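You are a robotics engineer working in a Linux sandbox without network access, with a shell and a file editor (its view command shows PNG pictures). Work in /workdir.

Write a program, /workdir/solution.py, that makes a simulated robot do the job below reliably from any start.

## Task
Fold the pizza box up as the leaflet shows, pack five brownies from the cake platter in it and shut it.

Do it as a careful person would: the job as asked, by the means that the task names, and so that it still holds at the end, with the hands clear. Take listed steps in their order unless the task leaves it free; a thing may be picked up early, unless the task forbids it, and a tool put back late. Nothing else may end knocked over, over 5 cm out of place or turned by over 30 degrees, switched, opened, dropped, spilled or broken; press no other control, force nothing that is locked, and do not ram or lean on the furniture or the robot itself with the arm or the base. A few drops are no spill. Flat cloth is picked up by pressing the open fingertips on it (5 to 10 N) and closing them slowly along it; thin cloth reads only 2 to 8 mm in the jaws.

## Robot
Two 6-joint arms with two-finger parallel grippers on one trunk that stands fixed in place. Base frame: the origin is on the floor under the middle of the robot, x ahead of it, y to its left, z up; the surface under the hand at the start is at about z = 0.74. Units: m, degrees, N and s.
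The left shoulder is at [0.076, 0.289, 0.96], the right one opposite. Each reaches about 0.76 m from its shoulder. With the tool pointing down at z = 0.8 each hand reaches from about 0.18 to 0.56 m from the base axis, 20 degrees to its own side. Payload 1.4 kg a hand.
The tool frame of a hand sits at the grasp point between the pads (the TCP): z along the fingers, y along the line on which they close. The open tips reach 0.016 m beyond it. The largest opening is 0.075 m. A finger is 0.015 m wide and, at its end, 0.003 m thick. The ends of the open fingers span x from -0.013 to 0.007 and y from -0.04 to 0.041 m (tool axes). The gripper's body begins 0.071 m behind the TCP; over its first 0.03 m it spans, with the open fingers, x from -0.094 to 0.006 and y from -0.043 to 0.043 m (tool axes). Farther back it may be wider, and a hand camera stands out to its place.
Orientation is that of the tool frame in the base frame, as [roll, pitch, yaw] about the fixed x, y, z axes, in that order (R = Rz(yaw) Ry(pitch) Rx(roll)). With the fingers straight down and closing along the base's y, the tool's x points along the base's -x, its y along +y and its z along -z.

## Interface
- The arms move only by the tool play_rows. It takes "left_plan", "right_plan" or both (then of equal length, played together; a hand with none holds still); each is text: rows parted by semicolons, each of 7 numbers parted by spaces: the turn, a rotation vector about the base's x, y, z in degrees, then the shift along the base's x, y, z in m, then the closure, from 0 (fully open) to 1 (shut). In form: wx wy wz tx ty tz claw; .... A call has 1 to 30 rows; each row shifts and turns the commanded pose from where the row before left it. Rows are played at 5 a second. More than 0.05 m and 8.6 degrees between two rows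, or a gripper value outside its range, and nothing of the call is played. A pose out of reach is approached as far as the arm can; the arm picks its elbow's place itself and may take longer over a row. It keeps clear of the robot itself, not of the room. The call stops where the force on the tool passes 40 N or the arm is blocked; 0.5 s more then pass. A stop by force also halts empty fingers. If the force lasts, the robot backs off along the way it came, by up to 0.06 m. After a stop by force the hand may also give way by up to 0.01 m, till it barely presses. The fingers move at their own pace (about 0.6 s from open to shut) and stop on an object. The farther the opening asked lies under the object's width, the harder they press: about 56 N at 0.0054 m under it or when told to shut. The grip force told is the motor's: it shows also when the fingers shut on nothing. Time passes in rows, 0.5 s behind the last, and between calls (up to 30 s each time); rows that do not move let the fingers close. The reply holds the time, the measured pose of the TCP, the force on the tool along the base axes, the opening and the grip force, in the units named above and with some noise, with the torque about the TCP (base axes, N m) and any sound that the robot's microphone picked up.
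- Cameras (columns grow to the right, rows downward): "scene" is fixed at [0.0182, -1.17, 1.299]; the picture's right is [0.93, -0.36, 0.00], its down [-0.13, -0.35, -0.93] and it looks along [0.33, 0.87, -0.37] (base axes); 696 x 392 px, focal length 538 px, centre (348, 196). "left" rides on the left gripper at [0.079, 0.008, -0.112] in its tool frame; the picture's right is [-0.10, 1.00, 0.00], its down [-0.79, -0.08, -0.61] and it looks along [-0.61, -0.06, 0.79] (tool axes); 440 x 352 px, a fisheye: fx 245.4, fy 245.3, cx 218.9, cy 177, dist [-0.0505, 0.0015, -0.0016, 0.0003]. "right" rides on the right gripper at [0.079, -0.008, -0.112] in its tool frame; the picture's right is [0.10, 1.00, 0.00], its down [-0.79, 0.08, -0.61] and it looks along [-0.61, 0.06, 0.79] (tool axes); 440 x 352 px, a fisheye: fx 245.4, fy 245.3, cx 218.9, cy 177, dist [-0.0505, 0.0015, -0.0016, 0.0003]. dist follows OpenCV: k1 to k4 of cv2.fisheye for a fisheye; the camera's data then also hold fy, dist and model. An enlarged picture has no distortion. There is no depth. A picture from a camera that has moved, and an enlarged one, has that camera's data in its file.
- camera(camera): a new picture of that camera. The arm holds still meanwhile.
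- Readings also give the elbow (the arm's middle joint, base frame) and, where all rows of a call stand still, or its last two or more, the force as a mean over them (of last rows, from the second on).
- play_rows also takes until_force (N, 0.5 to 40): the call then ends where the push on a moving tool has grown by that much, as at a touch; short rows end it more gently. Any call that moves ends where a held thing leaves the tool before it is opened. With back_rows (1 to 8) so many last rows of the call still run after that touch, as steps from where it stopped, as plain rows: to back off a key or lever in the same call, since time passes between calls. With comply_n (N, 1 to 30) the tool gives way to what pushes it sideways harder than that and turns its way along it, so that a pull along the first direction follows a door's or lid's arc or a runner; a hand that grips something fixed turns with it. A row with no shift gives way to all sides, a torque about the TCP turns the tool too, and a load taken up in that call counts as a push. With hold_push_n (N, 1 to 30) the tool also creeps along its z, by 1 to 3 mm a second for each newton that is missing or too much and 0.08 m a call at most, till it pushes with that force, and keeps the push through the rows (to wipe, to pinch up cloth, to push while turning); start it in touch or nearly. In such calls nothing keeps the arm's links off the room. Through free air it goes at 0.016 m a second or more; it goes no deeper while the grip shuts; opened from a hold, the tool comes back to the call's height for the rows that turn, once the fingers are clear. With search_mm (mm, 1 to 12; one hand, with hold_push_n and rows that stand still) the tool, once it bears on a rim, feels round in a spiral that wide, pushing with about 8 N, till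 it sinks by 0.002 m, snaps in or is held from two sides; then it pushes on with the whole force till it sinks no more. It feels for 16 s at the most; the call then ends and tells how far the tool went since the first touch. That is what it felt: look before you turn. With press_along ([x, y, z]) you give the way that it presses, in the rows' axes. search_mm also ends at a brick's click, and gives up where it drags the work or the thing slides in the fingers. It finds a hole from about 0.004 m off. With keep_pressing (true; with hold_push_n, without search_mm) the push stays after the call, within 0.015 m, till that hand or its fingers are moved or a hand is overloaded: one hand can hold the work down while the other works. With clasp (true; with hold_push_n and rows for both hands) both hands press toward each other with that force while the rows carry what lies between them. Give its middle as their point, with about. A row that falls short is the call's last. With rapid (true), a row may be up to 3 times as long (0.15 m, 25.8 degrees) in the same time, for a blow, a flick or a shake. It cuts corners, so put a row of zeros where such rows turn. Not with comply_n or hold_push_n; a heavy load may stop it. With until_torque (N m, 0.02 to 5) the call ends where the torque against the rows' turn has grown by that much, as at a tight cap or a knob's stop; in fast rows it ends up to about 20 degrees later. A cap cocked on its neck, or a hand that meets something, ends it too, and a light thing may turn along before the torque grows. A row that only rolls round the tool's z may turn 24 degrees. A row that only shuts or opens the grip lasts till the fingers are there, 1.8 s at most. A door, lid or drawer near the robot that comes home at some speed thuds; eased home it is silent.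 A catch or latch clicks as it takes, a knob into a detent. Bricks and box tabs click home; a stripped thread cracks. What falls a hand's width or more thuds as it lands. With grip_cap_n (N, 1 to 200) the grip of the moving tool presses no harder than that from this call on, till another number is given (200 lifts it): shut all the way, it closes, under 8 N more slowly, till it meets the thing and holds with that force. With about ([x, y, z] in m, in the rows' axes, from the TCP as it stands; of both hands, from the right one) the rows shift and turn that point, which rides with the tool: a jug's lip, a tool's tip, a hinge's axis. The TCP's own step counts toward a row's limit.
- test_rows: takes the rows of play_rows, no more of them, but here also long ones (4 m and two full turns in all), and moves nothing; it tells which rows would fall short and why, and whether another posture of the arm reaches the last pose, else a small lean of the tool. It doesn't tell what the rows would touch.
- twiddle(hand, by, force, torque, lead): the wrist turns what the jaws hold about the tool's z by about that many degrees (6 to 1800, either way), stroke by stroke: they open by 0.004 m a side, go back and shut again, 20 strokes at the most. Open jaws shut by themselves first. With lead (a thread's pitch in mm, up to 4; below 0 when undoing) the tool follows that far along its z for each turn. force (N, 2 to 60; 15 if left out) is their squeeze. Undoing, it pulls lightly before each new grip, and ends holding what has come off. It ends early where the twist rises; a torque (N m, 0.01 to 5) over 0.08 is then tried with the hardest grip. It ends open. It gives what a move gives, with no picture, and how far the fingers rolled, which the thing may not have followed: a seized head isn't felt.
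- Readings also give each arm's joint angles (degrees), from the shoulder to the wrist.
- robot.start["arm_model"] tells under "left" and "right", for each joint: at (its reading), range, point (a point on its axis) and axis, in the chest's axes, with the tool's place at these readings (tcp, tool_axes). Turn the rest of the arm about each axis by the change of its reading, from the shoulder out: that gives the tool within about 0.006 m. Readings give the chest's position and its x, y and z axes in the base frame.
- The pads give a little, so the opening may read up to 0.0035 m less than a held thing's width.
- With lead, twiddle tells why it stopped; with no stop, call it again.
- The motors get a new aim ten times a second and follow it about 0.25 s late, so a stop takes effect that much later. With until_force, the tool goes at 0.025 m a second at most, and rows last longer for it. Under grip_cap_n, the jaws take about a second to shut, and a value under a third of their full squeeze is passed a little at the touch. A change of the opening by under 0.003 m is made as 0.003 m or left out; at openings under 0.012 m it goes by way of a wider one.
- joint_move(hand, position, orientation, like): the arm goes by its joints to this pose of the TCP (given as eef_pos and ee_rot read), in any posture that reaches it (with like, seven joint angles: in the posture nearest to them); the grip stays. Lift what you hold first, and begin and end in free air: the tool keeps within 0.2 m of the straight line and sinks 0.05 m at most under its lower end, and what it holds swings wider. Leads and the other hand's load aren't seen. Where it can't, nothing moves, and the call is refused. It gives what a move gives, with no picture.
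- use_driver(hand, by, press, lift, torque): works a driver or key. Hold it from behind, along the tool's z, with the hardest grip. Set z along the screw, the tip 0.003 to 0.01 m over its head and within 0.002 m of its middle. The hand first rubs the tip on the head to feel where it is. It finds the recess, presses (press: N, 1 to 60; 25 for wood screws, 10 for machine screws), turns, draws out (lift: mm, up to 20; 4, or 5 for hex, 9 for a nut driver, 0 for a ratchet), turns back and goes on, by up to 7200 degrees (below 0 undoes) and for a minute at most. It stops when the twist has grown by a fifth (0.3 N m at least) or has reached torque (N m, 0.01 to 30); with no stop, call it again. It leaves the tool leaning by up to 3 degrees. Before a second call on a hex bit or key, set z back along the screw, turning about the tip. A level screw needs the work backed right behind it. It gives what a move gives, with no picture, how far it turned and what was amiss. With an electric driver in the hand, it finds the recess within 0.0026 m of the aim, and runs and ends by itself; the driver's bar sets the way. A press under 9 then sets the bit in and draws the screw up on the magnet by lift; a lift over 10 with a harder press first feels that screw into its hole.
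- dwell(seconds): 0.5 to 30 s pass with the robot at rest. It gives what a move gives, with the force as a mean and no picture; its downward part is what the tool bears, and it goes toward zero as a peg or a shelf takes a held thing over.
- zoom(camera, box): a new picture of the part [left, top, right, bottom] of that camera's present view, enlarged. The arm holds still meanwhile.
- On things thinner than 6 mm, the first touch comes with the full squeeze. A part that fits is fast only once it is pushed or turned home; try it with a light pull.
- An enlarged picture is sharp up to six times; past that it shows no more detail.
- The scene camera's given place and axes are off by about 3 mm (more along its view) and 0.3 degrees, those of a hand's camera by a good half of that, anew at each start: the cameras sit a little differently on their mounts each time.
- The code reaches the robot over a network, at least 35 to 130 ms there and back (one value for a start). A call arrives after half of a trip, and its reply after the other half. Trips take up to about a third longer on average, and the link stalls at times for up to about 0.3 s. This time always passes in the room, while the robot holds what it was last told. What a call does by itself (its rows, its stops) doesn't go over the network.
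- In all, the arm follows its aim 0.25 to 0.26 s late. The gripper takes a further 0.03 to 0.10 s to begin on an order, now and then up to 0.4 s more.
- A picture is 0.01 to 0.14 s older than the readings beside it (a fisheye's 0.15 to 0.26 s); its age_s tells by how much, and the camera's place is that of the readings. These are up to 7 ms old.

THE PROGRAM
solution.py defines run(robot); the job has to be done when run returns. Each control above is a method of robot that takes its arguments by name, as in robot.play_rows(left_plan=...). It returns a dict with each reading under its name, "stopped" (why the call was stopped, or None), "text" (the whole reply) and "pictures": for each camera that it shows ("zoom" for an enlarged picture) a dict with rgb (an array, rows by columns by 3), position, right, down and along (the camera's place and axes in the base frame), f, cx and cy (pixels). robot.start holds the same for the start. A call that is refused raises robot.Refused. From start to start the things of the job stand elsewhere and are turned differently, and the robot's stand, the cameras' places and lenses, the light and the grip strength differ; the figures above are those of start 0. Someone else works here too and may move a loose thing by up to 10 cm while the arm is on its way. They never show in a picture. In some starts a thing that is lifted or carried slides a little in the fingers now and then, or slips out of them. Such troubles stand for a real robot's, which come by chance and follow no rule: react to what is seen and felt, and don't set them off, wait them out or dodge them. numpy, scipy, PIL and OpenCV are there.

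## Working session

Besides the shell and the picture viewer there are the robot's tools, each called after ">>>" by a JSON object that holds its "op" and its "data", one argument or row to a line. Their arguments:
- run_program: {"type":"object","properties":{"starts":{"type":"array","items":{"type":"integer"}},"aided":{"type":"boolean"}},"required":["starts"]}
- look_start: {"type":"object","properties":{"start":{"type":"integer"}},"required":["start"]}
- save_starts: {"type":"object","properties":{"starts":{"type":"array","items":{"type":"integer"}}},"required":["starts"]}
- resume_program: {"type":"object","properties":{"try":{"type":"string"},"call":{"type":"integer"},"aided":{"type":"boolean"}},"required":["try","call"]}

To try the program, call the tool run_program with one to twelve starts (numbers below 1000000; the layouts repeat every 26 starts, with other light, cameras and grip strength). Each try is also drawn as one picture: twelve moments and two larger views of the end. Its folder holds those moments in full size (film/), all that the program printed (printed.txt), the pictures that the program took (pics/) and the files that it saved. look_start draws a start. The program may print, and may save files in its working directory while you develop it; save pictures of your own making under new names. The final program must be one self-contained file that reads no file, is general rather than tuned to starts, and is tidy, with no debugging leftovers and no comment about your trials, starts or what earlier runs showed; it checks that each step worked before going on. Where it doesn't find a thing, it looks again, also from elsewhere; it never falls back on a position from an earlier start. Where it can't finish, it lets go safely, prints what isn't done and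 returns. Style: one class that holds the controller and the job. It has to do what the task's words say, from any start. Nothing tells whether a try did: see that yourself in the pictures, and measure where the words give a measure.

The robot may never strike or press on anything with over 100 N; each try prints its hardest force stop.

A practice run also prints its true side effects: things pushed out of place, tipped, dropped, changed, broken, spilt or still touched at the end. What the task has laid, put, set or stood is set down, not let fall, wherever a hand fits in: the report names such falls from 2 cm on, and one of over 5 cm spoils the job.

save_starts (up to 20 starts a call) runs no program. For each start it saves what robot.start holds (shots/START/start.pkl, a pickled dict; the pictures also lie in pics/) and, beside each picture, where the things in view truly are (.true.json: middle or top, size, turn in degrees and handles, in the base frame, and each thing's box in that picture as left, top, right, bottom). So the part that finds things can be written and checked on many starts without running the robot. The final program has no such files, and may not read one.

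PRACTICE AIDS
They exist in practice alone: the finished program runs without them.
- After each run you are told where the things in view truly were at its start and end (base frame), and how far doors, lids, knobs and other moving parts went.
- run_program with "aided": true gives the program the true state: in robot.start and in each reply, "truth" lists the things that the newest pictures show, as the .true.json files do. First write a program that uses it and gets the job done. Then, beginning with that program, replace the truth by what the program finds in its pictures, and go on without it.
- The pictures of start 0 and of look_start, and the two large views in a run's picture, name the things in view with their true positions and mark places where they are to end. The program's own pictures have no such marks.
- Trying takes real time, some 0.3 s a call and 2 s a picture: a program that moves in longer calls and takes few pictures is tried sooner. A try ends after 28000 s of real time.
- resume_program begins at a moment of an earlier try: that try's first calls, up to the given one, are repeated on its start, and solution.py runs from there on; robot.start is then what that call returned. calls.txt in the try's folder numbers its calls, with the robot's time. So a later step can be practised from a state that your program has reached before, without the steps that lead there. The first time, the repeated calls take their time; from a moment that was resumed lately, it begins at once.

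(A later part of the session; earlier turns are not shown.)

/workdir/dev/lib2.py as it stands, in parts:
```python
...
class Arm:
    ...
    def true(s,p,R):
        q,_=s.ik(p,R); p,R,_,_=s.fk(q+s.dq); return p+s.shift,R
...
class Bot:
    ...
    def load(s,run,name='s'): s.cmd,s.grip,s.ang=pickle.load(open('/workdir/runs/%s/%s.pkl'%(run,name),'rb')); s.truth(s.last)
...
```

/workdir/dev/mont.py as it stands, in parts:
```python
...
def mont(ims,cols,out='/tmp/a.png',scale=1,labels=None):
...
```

View /workdir/dev/leaflet.png

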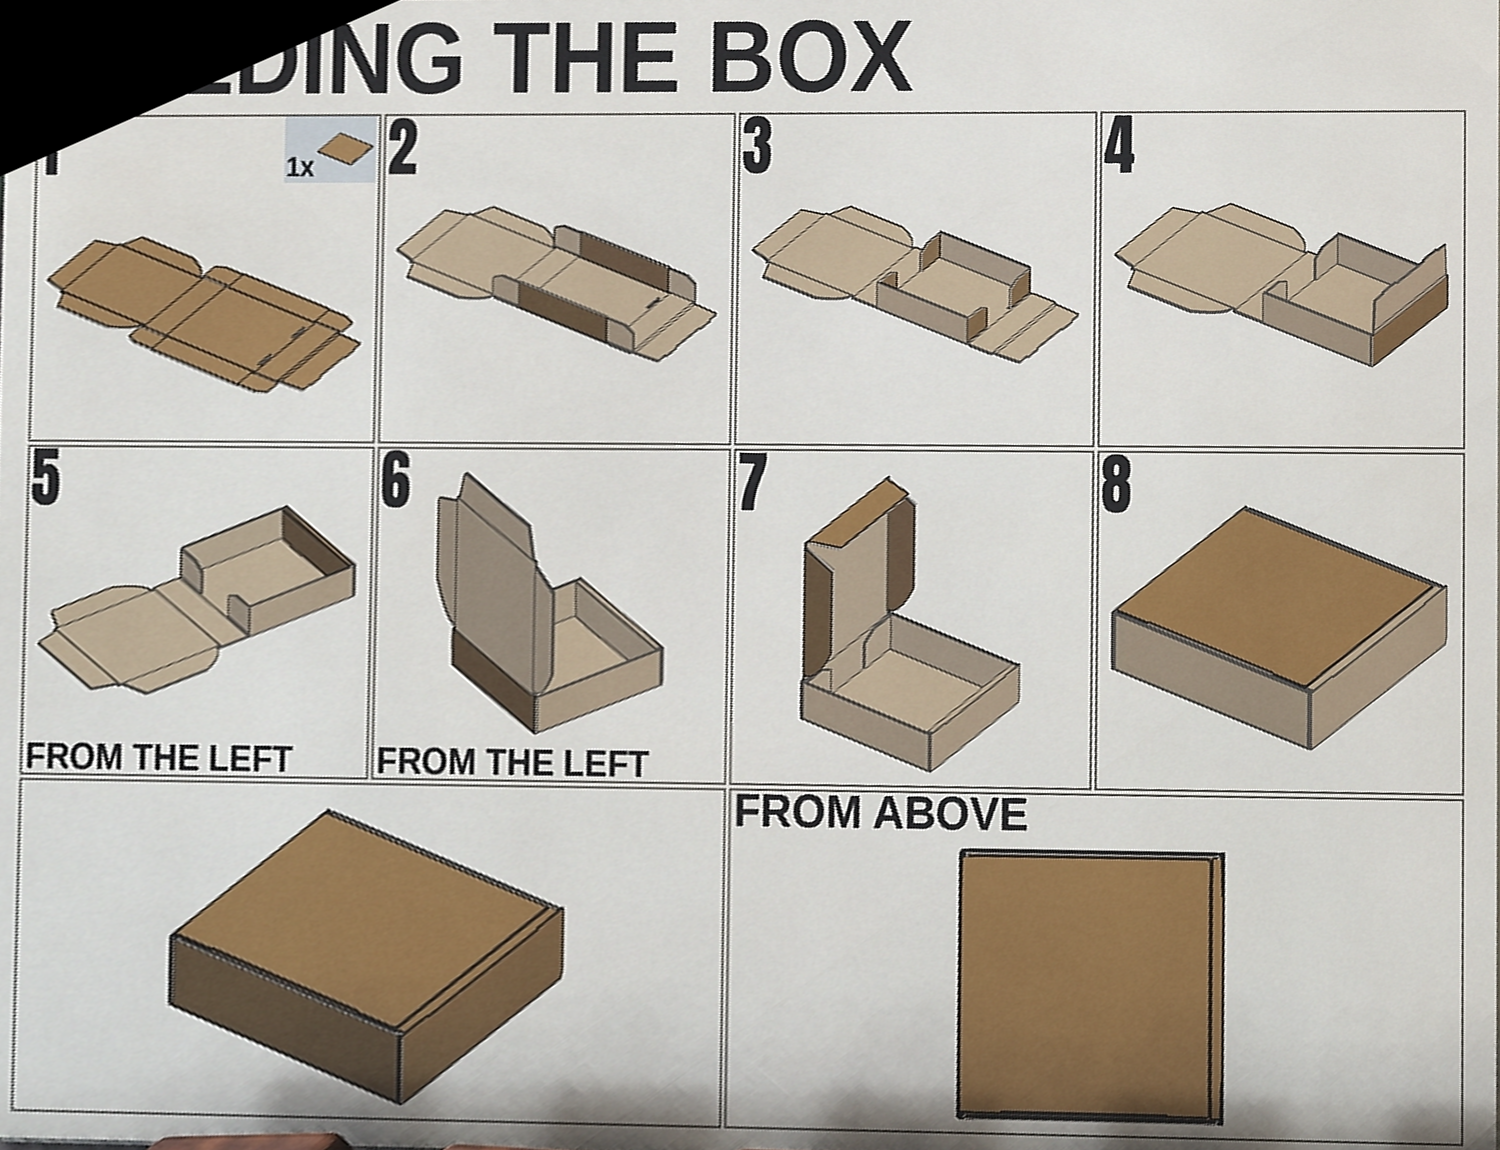

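```bash
cd /workdir; cat dev/lib2.py; cat dev/flap.py; cat dev/mont.py; cat solution.py | tail -60
```

```text
import numpy as np, pickle, cv2
from scipy.spatial.transform import Rotation as Rot
np.set_printoptions(precision=1,suppress=True,linewidth=200)
def rv(v): return Rot.from_rotvec(np.radians(v)).as_matrix()
def rpy(a): return Rot.from_euler('xyz',a,degrees=True).as_matrix()
def log(R): return np.degrees(Rot.from_matrix(R).as_rotvec())
def A(*v): return np.array(v,float)
def cs(a): return np.cos(np.radians(a)),np.sin(np.radians(a))
EX,EY,EZ=np.eye(3)
DOWN=np.diag([-1.,1,-1])
def ori(yaw=0,pitch=0,roll=0): return rv([0,0,yaw])@rv([0,-pitch,0])@rv([roll,0,0])@DOWN
def Rx(t): c,s=np.cos(t),np.sin(t); return np.array([[1,0,0],[0,c,-s],[0,s,c]])
def Ry(t): c,s=np.cos(t),np.sin(t); return np.array([[c,0,s],[0,1,0],[-s,0,c]])
def Rz(t): c,s=np.cos(t),np.sin(t); return np.array([[c,-s,0],[s,c,0],[0,0,1]])
KP=A(80,80,80,10,10,10)
class Arm:
    L1,L2,L3,BEND=0.264,0.25224,0.074,np.radians(13.76)
    TOOL=A(0.044,0,0.1663)
    LIM=np.radians([[-148,148],[-88,118],[2,175],[-88,88],[-88,88],[-118,118]])
    def __init__(s,start,h):
        s.base=A(0.06,0.3 if h=='left' else -0.3,0)+start['chest position']; s.dq=np.zeros(6); s.shift=np.zeros(3); s.h=h
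    def fk(s,q):
        Z=Rz(q[0]); t=Z[:,1]; up=lambda a:Z@A(np.sin(a),0,np.cos(a))
        p2=s.base+0.02*Z[:,0]; p3=p2+s.L1*up(q[1]); p4=p3+s.L2*up(q[1]+q[2]-s.BEND); R4=Z@Ry(q[1]+q[2]+q[3]); p5=p4+s.L3*R4[:,2]
        R=R4@Rx(q[4])@Rz(q[5]); p=p5+R@s.TOOL
        P=np.array([s.base,p2,p3,p4,p5,p5]); Ax=np.array([EZ,t,t,t,R4[:,0],R[:,2]])
        return p,R,np.r_[np.cross(Ax,p-P).T,Ax.T],P
    def ik(s,p,R):
        w=p-R@s.TOOL-s.base; q1=np.arctan2(w[1],w[0]); M=Rz(-q1)@R
        a=np.arctan2(M[0,2],M[2,2])%(2*np.pi); q5=-np.arcsin(np.clip(M[1,2],-1,1)); q6=np.arctan2(M[1,0],M[1,1])
        r=np.hypot(w[0],w[1])-0.02-s.L3*np.sin(a); z=w[2]-s.L3*np.cos(a); D=np.hypot(r,z)
        c=(D*D-s.L1**2-s.L2**2)/(2*s.L1*s.L2); e=np.arccos(np.clip(c,-1,1))
        q2=np.arctan2(r,z)-np.arctan2(s.L2*np.sin(e),s.L1+s.L2*np.cos(e)); q3=e+s.BEND
        return A(q1,q2,q3,a-q2-q3,q5,q6),s.L1+s.L2-D
    def slack(s,q,gap): return min(np.degrees(min((q-s.LIM[:,0]).min(),(s.LIM[:,1]-q).min())),gap*1000-8)
    def true(s,p,R):
        q,_=s.ik(p,R); p,R,_,_=s.fk(q+s.dq); return p+s.shift,R
    def command(s,p,R,loads=()):
        q,gap=s.ik(p-s.shift,R); J=s.fk(q)[2]; q=q-s.dq; m=s.slack(q,gap)
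        for t,F in loads: q=q+J.T@np.r_[F,np.cross(R@t,F)]/KP
        s.margin=min(m,s.slack(q,gap),np.degrees(q[2]-s.BEND)-8); s.q=q
        return s.fk(q)[:2]
def tip(side,w): return A(-0.002,side*(w/2+0.001),0.016)
class Bot:
    def __init__(s,robot):
        s.r=robot; s.last=robot.start; s.L=[]; s.ang={}; s.quiet=False
        s.arm={h:Arm(robot.start,h) for h in('left','right')}
        for h,(dq,sh) in pickle.load(open('/workdir/dev/cal20.pkl','rb')).items(): s.arm[h].dq=dq*(A(-1,1,1,1,-1,-1) if h=='left' else 1); s.arm[h].shift=sh
        s.cmd={h:s.pose(h) for h in s.arm}
        s.grip={h:min(1,max(0,round(1-s.last[h+'_grip_width']/0.075,2))) for h in s.arm}
        s.B=A(0.376,0.053,0.74); s.RB=rv([0,0,1.3]); s.yaw=1.3; s.tilt=0; s.truth(s.last)
    def truth(s,r):
        T={t['name']:t for t in r.get('truth',[])}
        s.seen={n[10:]:t['now'] for n,t in T.items() if 'now' in t}; s.ang.update(s.seen)
        if 'pizza box' in T:
            t=T['pizza box']; s.B=A(*t['centre'][:2],0.74); y=(t['yaw']+360)%360-180; s.bz=t['centre'][2]; s.tilt=t['tilt']
            if abs(y-s.yaw)>0.6: s.yaw=y; s.RB=rv([0,0,y])
    def pose(s,h): return np.array(s.last[h+'_eef_pos']),rpy(s.last[h+'_ee_rot'])
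    def w(s,h): return s.last[h+'_grip_width']
    def at(s,h,t=(0,0,0.016)):
        p,R=s.arm[h].true(*s.pose(h)); return (p+R@A(*t)-s.B)@s.RB
    def W(s,h,pt,R,t=(0,0,0.016),w=None,F=None,loads=()):
        R=s.RB@R; t=A(*t); L=[(A(*a),s.RB@A(*f)) for a,f in loads]+([(t,s.RB@A(*F))] if F is not None else [])
        p,R=s.arm[h].command(s.B+s.RB@A(*pt)-R@t,R,L)
        s.worst=min(getattr(s,"worst",99),s.arm[h].margin)
        if s.arm[h].margin<0 and not s.quiet: print('LIMIT',h,'%.0f'%s.arm[h].margin,np.degrees(s.arm[h].q).round())
        return (p,R,None if w is None else float(np.clip(1-w/0.075,0,1)))
    def rows(s,h,way,step,turn):
        p,R=s.cmd[h]; g=s.grip[h]; out=[]
        for w in way:
            p1=p if w[0] is None else np.array(w[0],float); R1=R if w[1] is None else w[1]
            g1=w[2] if len(w)>2 and w[2] is not None else g
            d=log(R1@R.T); n=int(max(1,np.ceil(np.linalg.norm(p1-p)/step),np.ceil(np.linalg.norm(d)/turn)))
            out+=[np.r_[d/n,(p1-p)/n,g+(g1-g)*(i+1)/n] for i in range(n)]; p,R,g=p1,R1,g1
        s.cmd[h]=(p,R); s.grip[h]=g
        return out
    def go(s,left=None,right=None,step=0.04,turn=8,**k):
        P={h:s.rows(h,w,step,turn) for h,w in(('left',left),('right',right)) if w}
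        n=max(map(len,P.values()))
        for h in P: P[h]+=[np.r_[np.zeros(6),s.grip[h]]]*(n-len(P[h]))
        for i in range(0,n,30):
            s.last=s.r.play_rows(**{h+'_plan':';'.join(' '.join('%.5f'%v for v in r) for r in P[h][i:i+30]) for h in P},**k)
            bad=[l for l in s.last['text'].split('\n') if 'out of reach' in l]
            if s.last['stopped'] or bad:
                print('STOP',(s.last['stopped'] or bad[0])[-130:]); s.resync(P); break
        s.truth(s.last); s.L.append(dict(cmd=dict(s.cmd),r=s.last)); s.n=len(s.L)
        return s.last
    def resync(s,hands):
        for h in hands:
            a=s.arm[h]; q,_=a.ik(*s.pose(h)); J=a.fk(q)[2]
            s.cmd[h]=a.fk(q-J.T@np.r_[s.last[h+'_contact_force'],s.last[h+'_ft_torque']]/KP)[:2]
    def mv(s,h,way,**k): return s.go(**{h:way},**k)
    def gr(s,h,w,**k): return s.mv(h,[(None,None,float(np.clip(1-w/0.075,0,1)))],**k)
    def pic(s,c,box=None,tag=''):
        r=s.r.zoom(camera=c,box=box) if box else s.r.camera(camera=c)
        p=r['pictures']['zoom' if box else c]; s.truth(r)
        s.L.append(dict(tag=tag,cam=c,pic=p,cmd=dict(s.cmd),r=s.last,truth=r.get('truth'),ang=dict(s.ang)))
        return p
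    def st(s,tag,h,names=None,t=None):
        a={n:round(v) for n,v in s.seen.items() if (n in names if names else abs(v)>=1)}
        print('%s t%.0f'%(tag,s.last['time_s']),a,'B',(s.B[:2]*1e3).round(),s.yaw,s.tilt or '','F',A(*s.last[h+'_contact_force']).round(),'w%.1f'%(s.w(h)*1e3),'' if t is None else (s.at(h,t)*1e3).round())
    def save(s): pickle.dump(s.L,open('L.pkl','wb'))
    def state(s,name): pickle.dump((s.cmd,s.grip,s.ang),open(name+'.pkl','wb'))
    def load(s,run,name='s'): s.cmd,s.grip,s.ang=pickle.load(open('/workdir/runs/%s/%s.pkl'%(run,name),'rb')); s.truth(s.last)
    def wait(s,t): s.last=s.r.dwell(seconds=t); s.truth(s.last)
    def test(s,h,way):
        p,R=s.cmd[h]; rows=[]
        for p1,R1,g in way: rows.append(np.r_[log(R1@R.T),p1-p,s.grip[h] if g is None else g]); p,R=p1,R1
        t=s.r.test_rows(**{h+'_plan':';'.join(' '.join('%.5f'%v for v in r) for r in rows)})['text']
        return t if 'fall short' in t else ''
    def margin(s,f):
        s.quiet=True; s.worst=99; f(); s.quiet=False; return s.worst
class Fake:
    def __init__(s): s.start=pickle.load(open('/workdir/runs/018_start20/start.pkl','rb'))
FLAPS={'left side':((0.0964,0),EX,0.0516),'right side':((-0.0964,0),-EX,0.0516),'left lid wing':((0.092,-0.265),EX,0.0435),'right lid wing':((-0.092,-0.265),-EX,0.0435),
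 'lid flap':((0,-0.3457),-EY,0.043),'inner wall':((0,0.1525),EY,0.055)}
class Flap:
    def __init__(s,b,name,h,flip,pitch,along):
        o,s.n,s.r=FLAPS[name]; s.b,s.h,s.name=b,h,name; s.a=np.cross(s.n,EZ); s.o=A(*o,0)+along*np.abs(s.a)
        yaw=(90 if s.n[0] else 0)+180*flip; s.R0=ori(yaw,pitch); s.s=-np.sign(s.R0[:,1]@s.n); s.x=0.005 if pitch>3 else -0.008 if pitch<-3 else -0.002
        s.place(0.018)
    def place(s,d): s.d=d; s.pt=s.o-d*s.n+0.003*EZ
    def tip(s,k,w): return A(s.x,k*s.s*(w/2+0.001),0.016)
    def P(s,rho,w,F=15,Fo=0,z=0.0,grip=None):
        return s.b.W(s.h,s.pt+z*EZ,rv(s.a*rho)@s.R0,s.tip(1,w),w if grip is None else max(grip,0),F=(0,0,-F),loads=[(s.tip(-1,w),(0,0,-Fo))])
    def now(s):
        b=s.b; p=b.at(s.h,s.tip(1,b.w(s.h)))-s.o; R=b.RB.T@b.arm[s.h].true(*b.pose(s.h))[1]
        return -p@s.n,p[2],np.degrees(np.arcsin(-s.s*R[2,1]))
    def ang(s): return s.b.ang.get(s.name,0)+(s.b.ang.get('wall top',0) if s.name=='inner wall' else 0)
    def st(s,tag):
        b=s.b; d,z,rho=s.now(); F=A(*b.last[s.h+'_contact_force'])@b.RB
        print('%s t%.0f A%.0f%s d%.0f z%.0f rho%.0f w%.1f g%.0f F%.0f,%.0f B%s%.1f'%(tag,b.last['time_s'],s.ang(),'' if s.name in b.seen else '?',d*1e3,z*1e3,rho,b.w(s.h)*1e3,b.last[s.h+'_gripper_force'],F@s.n,F[2],(b.B[:2]*1e3).round(),b.yaw))
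    def width(s,rho,h0):
        th=np.radians(np.arange(0,150.)); x=s.d+s.r*np.cos(th); z=s.r*np.sin(th); L=np.hypot(x,z); ok=L>abs(h0)
        p=np.degrees(np.arctan2(z,x)-np.arcsin(np.clip(h0/L,-1,1))); k=np.argmax((p>=rho)|(np.degrees(th)-p>50))
        return np.sqrt(max(L[k]**2-h0**2,0))
    def probe(s):
        s.place(0.025)
        for rho,w,F in ((-2,0.075,20),(20,0.06,20),(45,0.055,20),(45,0.02,20),(0,0.075,0)): s.P(rho,w,F)
        s.P(0,0.075,0,z=0.07)
def options(b,name,alongs):
    out=[]
    for h in b.arm:
        for flip in (0,1):
            for pitch in (-20,-10,0,10,20,30):
                for al in alongs: out.append((round(b.margin(Flap(b,name,h,flip,pitch,al).probe)),h,flip,pitch,al))
    return out
def load(f,rho,F=22,lim=0.085):
    f.b.quiet=True; e=np.linalg.norm(f.P(rho,0.06,10)[0]-f.P(rho,0.06,0)[0])/10; f.b.quiet=False
    return min(F,lim/e)
def stroke(f,top,cap=12,finish=0,dmax=0.05,verbose=False,F0=22):
    b,h=f.b,f.h; c,s_=cs(f.ang()); th0=f.ang(); out=f.r*c+0.0015*s_; f.place(min(dmax,0.070-out)); r0=-2.3; w0=0.075 if f.d+out>0.066 else f.d+out+0.008
    Fo=7 if th0<4 else 0; F=load(f,0,F0)
    b.mv(h,[f.P(r0,w0,0,z=f.r*s_+0.025),f.P(r0,w0,0,z=0.015)],grip_cap_n=200); b.mv(h,[f.P(r0,w0,0),f.P(r0,w0,F-Fo,Fo)],step=0.02)
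    if verbose: f.st(' down')
    w=f.d+out-0.002
    b.mv(h,[f.P(r0,w0 if Fo else w,F-Fo+0.1*i,Fo,grip=w-0.007) for i in range(5)],grip_cap_n=cap)
    if verbose: f.st(' pinch')
    h0=f.r*s_
    for lo,hi in zip([0]+top[:-1],top):
        b.mv(h,[f.P(r,f.width(r,h0),load(f,r,F0),grip=f.width(r,h0)-0.012) for r in np.linspace(lo,hi,int((hi-lo)/6)+2)[int(lo>0):]],grip_cap_n=min(cap,0.65*load(f,hi,F0))); f.st(' roll')
    rho=top[-1]
    if finish:
        w=b.w(h); d=f.now()[0]; w1=d*cs(finish)[1]/cs(finish-rho)[1]; F=load(f,rho,F0)
        b.mv(h,[f.P(rho,x,F,grip=x-0.001) for x in np.linspace(w-0.005,w1,6)]+[f.P(rho,w1,F+0.1*i,grip=w1-0.001) for i in range(3)],grip_cap_n=0.7*F); f.st(' close %.0f'%(w1*1e3))
    return rho
def release(f,rho):
    b,h=f.b,f.h; w=b.w(h)
    b.mv(h,[f.P(rho,(w+0.075)/2,10),f.P(rho,0.075,6),f.P(rho,0.075,0,z=0.005),f.P(rho*0.6,0.075,0,z=0.04),f.P(0,0.075,0,z=0.08)],grip_cap_n=200); f.st('rest')
def fold(f,goal,top=45,over=138,n=7,F0=22):
    for k in range(n):
        a=f.ang()
        if a>goal: break
        if a<4: rho=stroke(f,[10,22],cap=14,verbose=True,F0=F0)
        elif a<20: rho=stroke(f,[top],cap=11,F0=F0)
        else: rho=stroke(f,[top],cap=10,finish=over,F0=F0)
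        release(f,rho)
import pickle,sys,numpy as np,cv2
from PIL import Image
def mont(ims,cols,out='/tmp/a.png',scale=1,labels=None):
    h=max(i.shape[0] for i in ims); w=max(i.shape[1] for i in ims)
    rows=(len(ims)+cols-1)//cols
    M=np.zeros((rows*h,cols*w,3),np.uint8)
    for k,i in enumerate(ims):
        i=np.ascontiguousarray(i).copy()
        if labels: cv2.putText(i,str(labels[k]),(4,16),0,0.55,(255,0,0),2)
        M[k//cols*h:k//cols*h+i.shape[0],k%cols*w:k%cols*w+i.shape[1]]=i
    if scale!=1: M=cv2.resize(M,None,fx=scale,fy=scale,interpolation=cv2.INTER_AREA if scale<1 else cv2.INTER_CUBIC)
    Image.fromarray(M).save(out)
        return s.b.W(s.h,s.pt+z*EZ,rv(s.a*rho)@s.R0,s.tip(1,w),w if grip is None else max(grip,0),F=(0,0,-F),loads=[(s.tip(-1,w),(0,0,-Fo))])
    def now(s):
        b=s.b; p=b.at(s.h,s.tip(1,b.w(s.h)))-s.o; R=b.RB.T@b.arm[s.h].true(*b.pose(s.h))[1]
        return -p@s.n,p[2],np.degrees(np.arcsin(-s.s*R[2,1]))
    def ang(s): return s.b.ang.get(s.name,0)+(s.b.ang.get('wall top',0) if s.name=='inner wall' else 0)
    def st(s,tag):
        b=s.b; d,z,rho=s.now(); F=A(*b.last[s.h+'_contact_force'])@b.RB
        print('%s t%.0f A%.0f%s d%.0f z%.0f rho%.0f w%.1f g%.0f F%.0f,%.0f B%s%.1f'%(tag,b.last['time_s'],s.ang(),'' if s.name in b.seen else '?',d*1e3,z*1e3,rho,b.w(s.h)*1e3,b.last[s.h+'_gripper_force'],F@s.n,F[2],(b.B[:2]*1e3).round(),b.yaw))
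    def width(s,rho,h0):
        th=np.radians(np.arange(0,150.)); x=s.d+s.r*np.cos(th); z=s.r*np.sin(th); L=np.hypot(x,z); ok=L>abs(h0)
        p=np.degrees(np.arctan2(z,x)-np.arcsin(np.clip(h0/L,-1,1))); k=np.argmax((p>=rho)|(np.degrees(th)-p>50))
        return np.sqrt(max(L[k]**2-h0**2,0))
    def probe(s):
        s.place(0.025)
        for rho,w,F in ((-2,0.075,20),(20,0.06,20),(45,0.055,20),(45,0.02,20),(0,0.075,0)): s.P(rho,w,F)
        s.P(0,0.075,0,z=0.07)
def options(b,name,alongs):
    out=[]
    for h in b.arm:
        for flip in (0,1):
            for pitch in (-20,-10,0,10,20,30):
                for al in alongs: out.append((round(b.margin(Flap(b,name,h,flip,pitch,al).probe)),h,flip,pitch,al))
    return out
def load(f,rho,F=22,lim=0.085):
    f.b.quiet=True; e=np.linalg.norm(f.P(rho,0.06,10)[0]-f.P(rho,0.06,0)[0])/10; f.b.quiet=False
    return min(F,lim/e)
def stroke(f,top,cap=12,finish=0,dmax=0.05,verbose=False,F0=22):
    b,h=f.b,f.h; c,s_=cs(f.ang()); th0=f.ang(); out=f.r*c+0.0015*s_; f.place(min(dmax,0.070-out)); r0=-2.3; w0=0.075 if f.d+out>0.066 else f.d+out+0.008
    Fo=7 if th0<4 else 0; F=load(f,0,F0)
    b.mv(h,[f.P(r0,w0,0,z=f.r*s_+0.025),f.P(r0,w0,0,z=0.015)],grip_cap_n=200); b.mv(h,[f.P(r0,w0,0),f.P(r0,w0,F-Fo,Fo)],step=0.02)
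    if verbose: f.st(' down')
    w=f.d+out-0.002
    b.mv(h,[f.P(r0,w0 if Fo else w,F-Fo+0.1*i,Fo,grip=w-0.007) for i in range(5)],grip_cap_n=cap)
    if verbose: f.st(' pinch')
    h0=f.r*s_
    for lo,hi in zip([0]+top[:-1],top):
        b.mv(h,[f.P(r,f.width(r,h0),load(f,r,F0),grip=f.width(r,h0)-0.012) for r in np.linspace(lo,hi,int((hi-lo)/6)+2)[int(lo>0):]],grip_cap_n=min(cap,0.65*load(f,hi,F0))); f.st(' roll')
    rho=top[-1]
    if finish:
        w=b.w(h); d=f.now()[0]; w1=d*cs(finish)[1]/cs(finish-rho)[1]; F=load(f,rho,F0)
        b.mv(h,[f.P(rho,x,F,grip=x-0.001) for x in np.linspace(w-0.005,w1,6)]+[f.P(rho,w1,F+0.1*i,grip=w1-0.001) for i in range(3)],grip_cap_n=0.7*F); f.st(' close %.0f'%(w1*1e3))
    return rho
def release(f,rho):
    b,h=f.b,f.h; w=b.w(h)
    b.mv(h,[f.P(rho,(w+0.075)/2,10),f.P(rho,0.075,6),f.P(rho,0.075,0,z=0.005),f.P(rho*0.6,0.075,0,z=0.04),f.P(0,0.075,0,z=0.08)],grip_cap_n=200); f.st('rest')
def fold(f,goal,top=45,over=138,n=7,F0=22):
    for k in range(n):
        a=f.ang()
        if a>goal: break
        if a<4: rho=stroke(f,[10,22],cap=14,verbose=True,F0=F0)
        elif a<20: rho=stroke(f,[top],cap=11,F0=F0)
        else: rho=stroke(f,[top],cap=10,finish=over,F0=F0)
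        release(f,rho)
def run(robot):
    b=Bot(robot)
    b.go(right=[b.W('right',[-0.03,-0.3,0.2],ori(0))])
    fold(Flap(b,'right side','left',1,0,0.06),72,top=40,F0=20); print(b.ang['right back ear'],len(b.L))
    fold(Flap(b,'left side','left',1,10,0.05),72)
    print({k:v for k,v in b.ang.items() if abs(v)>1},len(b.L))
    b.state('s'); b.save()
```

View /workdir/start0/pics/000_scene.png

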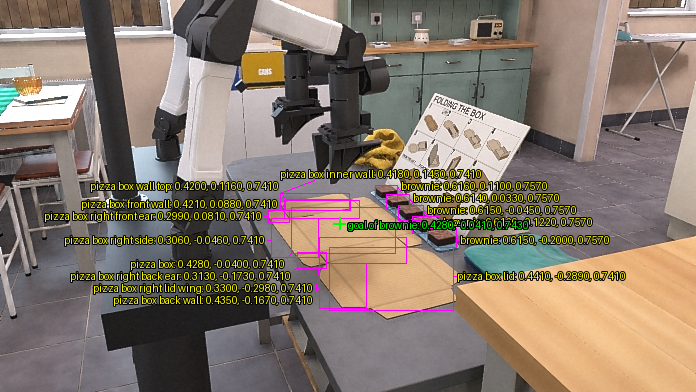

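```bash
cd /workdir; python3 - <<'E'
import json,glob,pickle,numpy as np
for s in range(26):
    T={};B=[]
    fs=glob.glob(f'shots/{s}/**/*scene*.true.json',recursive=True)
    d=json.load(open(fs[0]))
    d=d if isinstance(d,list) else d.get('things',d)
    if s==0: print(json.dumps(d[:3])[:900]); print([t['name'] for t in d])
    box=[t for t in d if t['name']=='pizza box'][0]; br=sorted([t for t in d if t['name']=='brownie'],key=lambda t:t['centre'][1])
    st=pickle.load(open(f'shots/{s}/start.pkl','rb'))
    print(s,np.round(box['centre'][:2],3),round((box['yaw']+360)%360-180),'br x %.3f..%.3f y %.3f..%.3f n%d'%(br[0]['centre'][0],br[-1]['centre'][0],br[0]['centre'][1],br[-1]['centre'][1],len(br)),[round(b['yaw']) for b in br],np.round(br[0]['size'],3),np.round(st['chest position'],3))
E
```

```text
[{"name": "pizza box", "centre": [0.428, -0.04, 0.741], "size": [0.193, 0.203, 0.003], "yaw": -177.0, "tilt": 0, "foot_top_z": [0.74, 0.743], "box": [291, 207, 395, 253]}, {"name": "brownie", "centre": [0.615, -0.2, 0.757], "size": [0.048, 0.048, 0.02], "yaw": -87.0, "tilt": 0, "foot_top_z": [0.747, 0.767], "box": [427, 228, 456, 247]}, {"name": "pizza box inside", "top": [0.428, -0.041, 0.743], "size": [0.166, 0.166], "yaw": -177.0}]
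['pizza box', 'brownie', 'pizza box inside', 'brownie', 'brownie', 'brownie', 'brownie', 'pizza box right front ear', 'pizza box right back ear', 'pizza box right lid wing', 'pizza box back wall', 'pizza box front wall', 'pizza box wall top', 'pizza box inner wall', 'pizza box lid', 'pizza box right side']
0 [ 0.428 -0.04 ] 3 br x 0.615..0.616 y -0.200..0.110 n5 [-87, -88, -91, -92, -87] [0.048 0.048 0.02 ] [0.   0.   0.96]
1 [ 0.325 -0.022] -5 br x 0.565..0.566 y -0.150..0.160 n5 [-87, -88, -91, -92, -87] [0.048 0.048 0.02 ] [ 0.   -0.    0.96]
2 [ 0.351 -0.021] -7 br x 0.562..0.562 y -0.241..0.069 n5 [-87, -88, -91, -92, -87] [0.048 0.048 0.02 ] [-0.    0.    0.96]
3 [ 0.379 -0.087] -15 br x 0.615..0.616 y -0.200..0.110 n5 [-87, -88, -91, -92, -87] [0.048 0.048 0.02 ] [-0.   -0.    0.96]
4 [0.474 0.182] -3 br x 0.665..0.666 y -0.100..0.210 n5 [-87, -88, -91, -92, -87] [0.048 0.048 0.02 ] [-0.    0.    0.96]
5 [ 0.426 -0.003] 1 br x 0.615..0.616 y -0.200..0.110 n5 [-87, -88, -91, -92, -87] [0.048 0.048 0.02 ] [-0.    0.    0.96]
6 [ 0.28 -0.1 ] 11 br x 0.515..0.516 y -0.250..0.060 n5 [-87, -88, -91, -92, -87] [0.048 0.048 0.02 ] [-0.   -0.    0.96]
7 [0.446 0.147] 0 br x 0.665..0.666 y -0.100..0.210 n5 [-87, -88, -91, -92, -87] [0.048 0.048 0.02 ] [ 0.   -0.    0.96]
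8 [ 0.287 -0.085] -9 br x 0.515..0.516 y -0.250..0.060 n5 [-87, -88, -91, -92, -87] [0.048 0.048 0.02 ] [ 0.   -0.    0.96]
9 [0.357 0.06 ] 2 br x 0.565..0.566 y -0.100..0.210 n5 [-87, -88, -91, -92, -87] [0.048 0.048 0.02 ] [ 0.   -0.    0.96]
10 [0.449 0.012] 8 br x 0.665..0.666 y -0.150..0.160 n5 [-87, -88, -91, -92, -87] [0.048 0.048 0.02 ] [-0.   -0.    0.96]
11 [ 0.392 -0.055] -12 br x 0.615..0.616 y -0.250..0.060 n5 [-87, -88, -91, -92, -87] [0.048 0.048 0.02 ] [ 0.   -0.    0.96]
12 [0.377 0.054] 6 br x 0.565..0.566 y -0.100..0.210 n5 [-87, -88, -91, -92, -87] [0.048 0.048 0.02 ] [ 0.   -0.    0.96]
13 [ 0.476 -0.11 ] -6 br x 0.715..0.716 y -0.250..0.060 n5 [-87, -88, -91, -92, -87] [0.048 0.048 0.02 ] [-0.    0.    0.96]
14 [ 0.338 -0.104] -12 br x 0.563..0.561 y -0.244..0.066 n5 [-86, -87, -90, -91, -86] [0.048 0.048 0.02 ] [-0.    0.    0.96]
15 [0.395 0.103] -23 br x 0.615..0.616 y -0.150..0.160 n5 [-87, -88, -91, -92, -87] [0.048 0.048 0.02 ] [-0.   -0.    0.96]
16 [0.37  0.018] 13 br x 0.615..0.616 y -0.150..0.160 n5 [-87, -88, -91, -92, -87] [0.048 0.048 0.02 ] [ 0.   -0.    0.96]
17 [ 0.391 -0.064] 13 br x 0.615..0.616 y -0.200..0.110 n5 [-87, -88, -91, -92, -87] [0.048 0.048 0.02 ] [-0.    0.    0.96]
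18 [0.406 0.026] -10 br x 0.610..0.611 y -0.141..0.169 n5 [-87, -88, -91, -92, -87] [0.048 0.048 0.02 ] [ 0.   -0.    0.96]
19 [ 0.327 -0.082] -6 br x 0.565..0.566 y -0.200..0.110 n5 [-87, -88, -91, -92, -87] [0.048 0.048 0.02 ] [0.   0.   0.96]
20 [0.376 0.053] 1 br x 0.615..0.616 y -0.150..0.160 n5 [-87, -88, -91, -92, -87] [0.048 0.048 0.02 ] [0.   0.   0.96]
21 [ 0.449 -0.026] 1 br x 0.665..0.666 y -0.250..0.060 n5 [-87, -88, -91, -92, -87] [0.048 0.048 0.02 ] [-0.    0.    0.96]
22 [0.32 0.05] -10 br x 0.515..0.516 y -0.200..0.110 n5 [-87, -88, -91, -92, -87] [0.048 0.048 0.02 ] [-0.    0.    0.96]
23 [0.452 0.036] -7 br x 0.665..0.666 y -0.100..0.210 n5 [-87, -88, -91, -92, -87] [0.048 0.048 0.02 ] [0.   0.   0.96]
24 [ 0.446 -0.017] -16 br x 0.665..0.666 y -0.250..0.060 n5 [-87, -88, -91, -92, -87] [0.048 0.048 0.02 ] [-0.    0.    0.96]
25 [ 0.44  -0.189] 10 br x 0.665..0.666 y -0.300..0.010 n5 [-87, -88, -91, -92, -87] [0.048 0.048 0.02 ] [-0.    0.    0.96]
```

```bash
cd /workdir; cat > /tmp/t.py <<'E'
import pickle,numpy as np,cv2,sys
sys.path.insert(0,'dev'); from mont import mont
ims=[];L=[]
for s in [0,1,2,4,6,7,8,9,13,14,15,21,22,25]:
    st=pickle.load(open(f'shots/{s}/start.pkl','rb')); p=st['pictures']['scene']
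    r,c=np.indices((190,330)); P=np.stack([0.85-r*0.004,0.62-c*0.004,np.full(r.shape,0.742)],-1)
    q=(P-p['position'])@np.stack([p['right'],p['down'],p['along']],1)
    u=(p['f']*q[...,0]/q[...,2]+p['cx']).astype(np.float32); v=(p['f']*q[...,1]/q[...,2]+p['cy']).astype(np.float32)
    im=cv2.remap(p['rgb'],u,v,cv2.INTER_LINEAR)
    for y in (-0.4,-0.2,0,0.2,0.4):
        for x in (0.2,0.4,0.6): cv2.circle(im,(int((0.62-y)/0.004),int((0.85-x)/0.004)),1,(255,0,0),-1)
    ims.append(im); L.append(s); print(s,np.round(p['position'],2),end=' ')
mont(ims,4,labels=L)
E
python3 /tmp/t.py
```

```text
0 [ 0.02 -1.17  1.3 ] 1 [ 0.14 -0.66  1.57] 2 [-0.23  1.09  1.8 ] 4 [0.2  0.71 1.44] 6 [-0.35  0.62  1.84] 7 [ 0.25 -0.47  1.54] 8 [-0.04 -0.53  2.03] 9 [ 0.14 -0.69  1.41] 13 [ 0.27 -0.87  1.43] 14 [ 0.1  -0.66  1.61] 15 [0.09 0.95 1.6 ] 21 [0.32 0.41 1.56] 22 [-0.4   1.47  2.2 ] 25 [-0.09 -1.31  2.05] 
```

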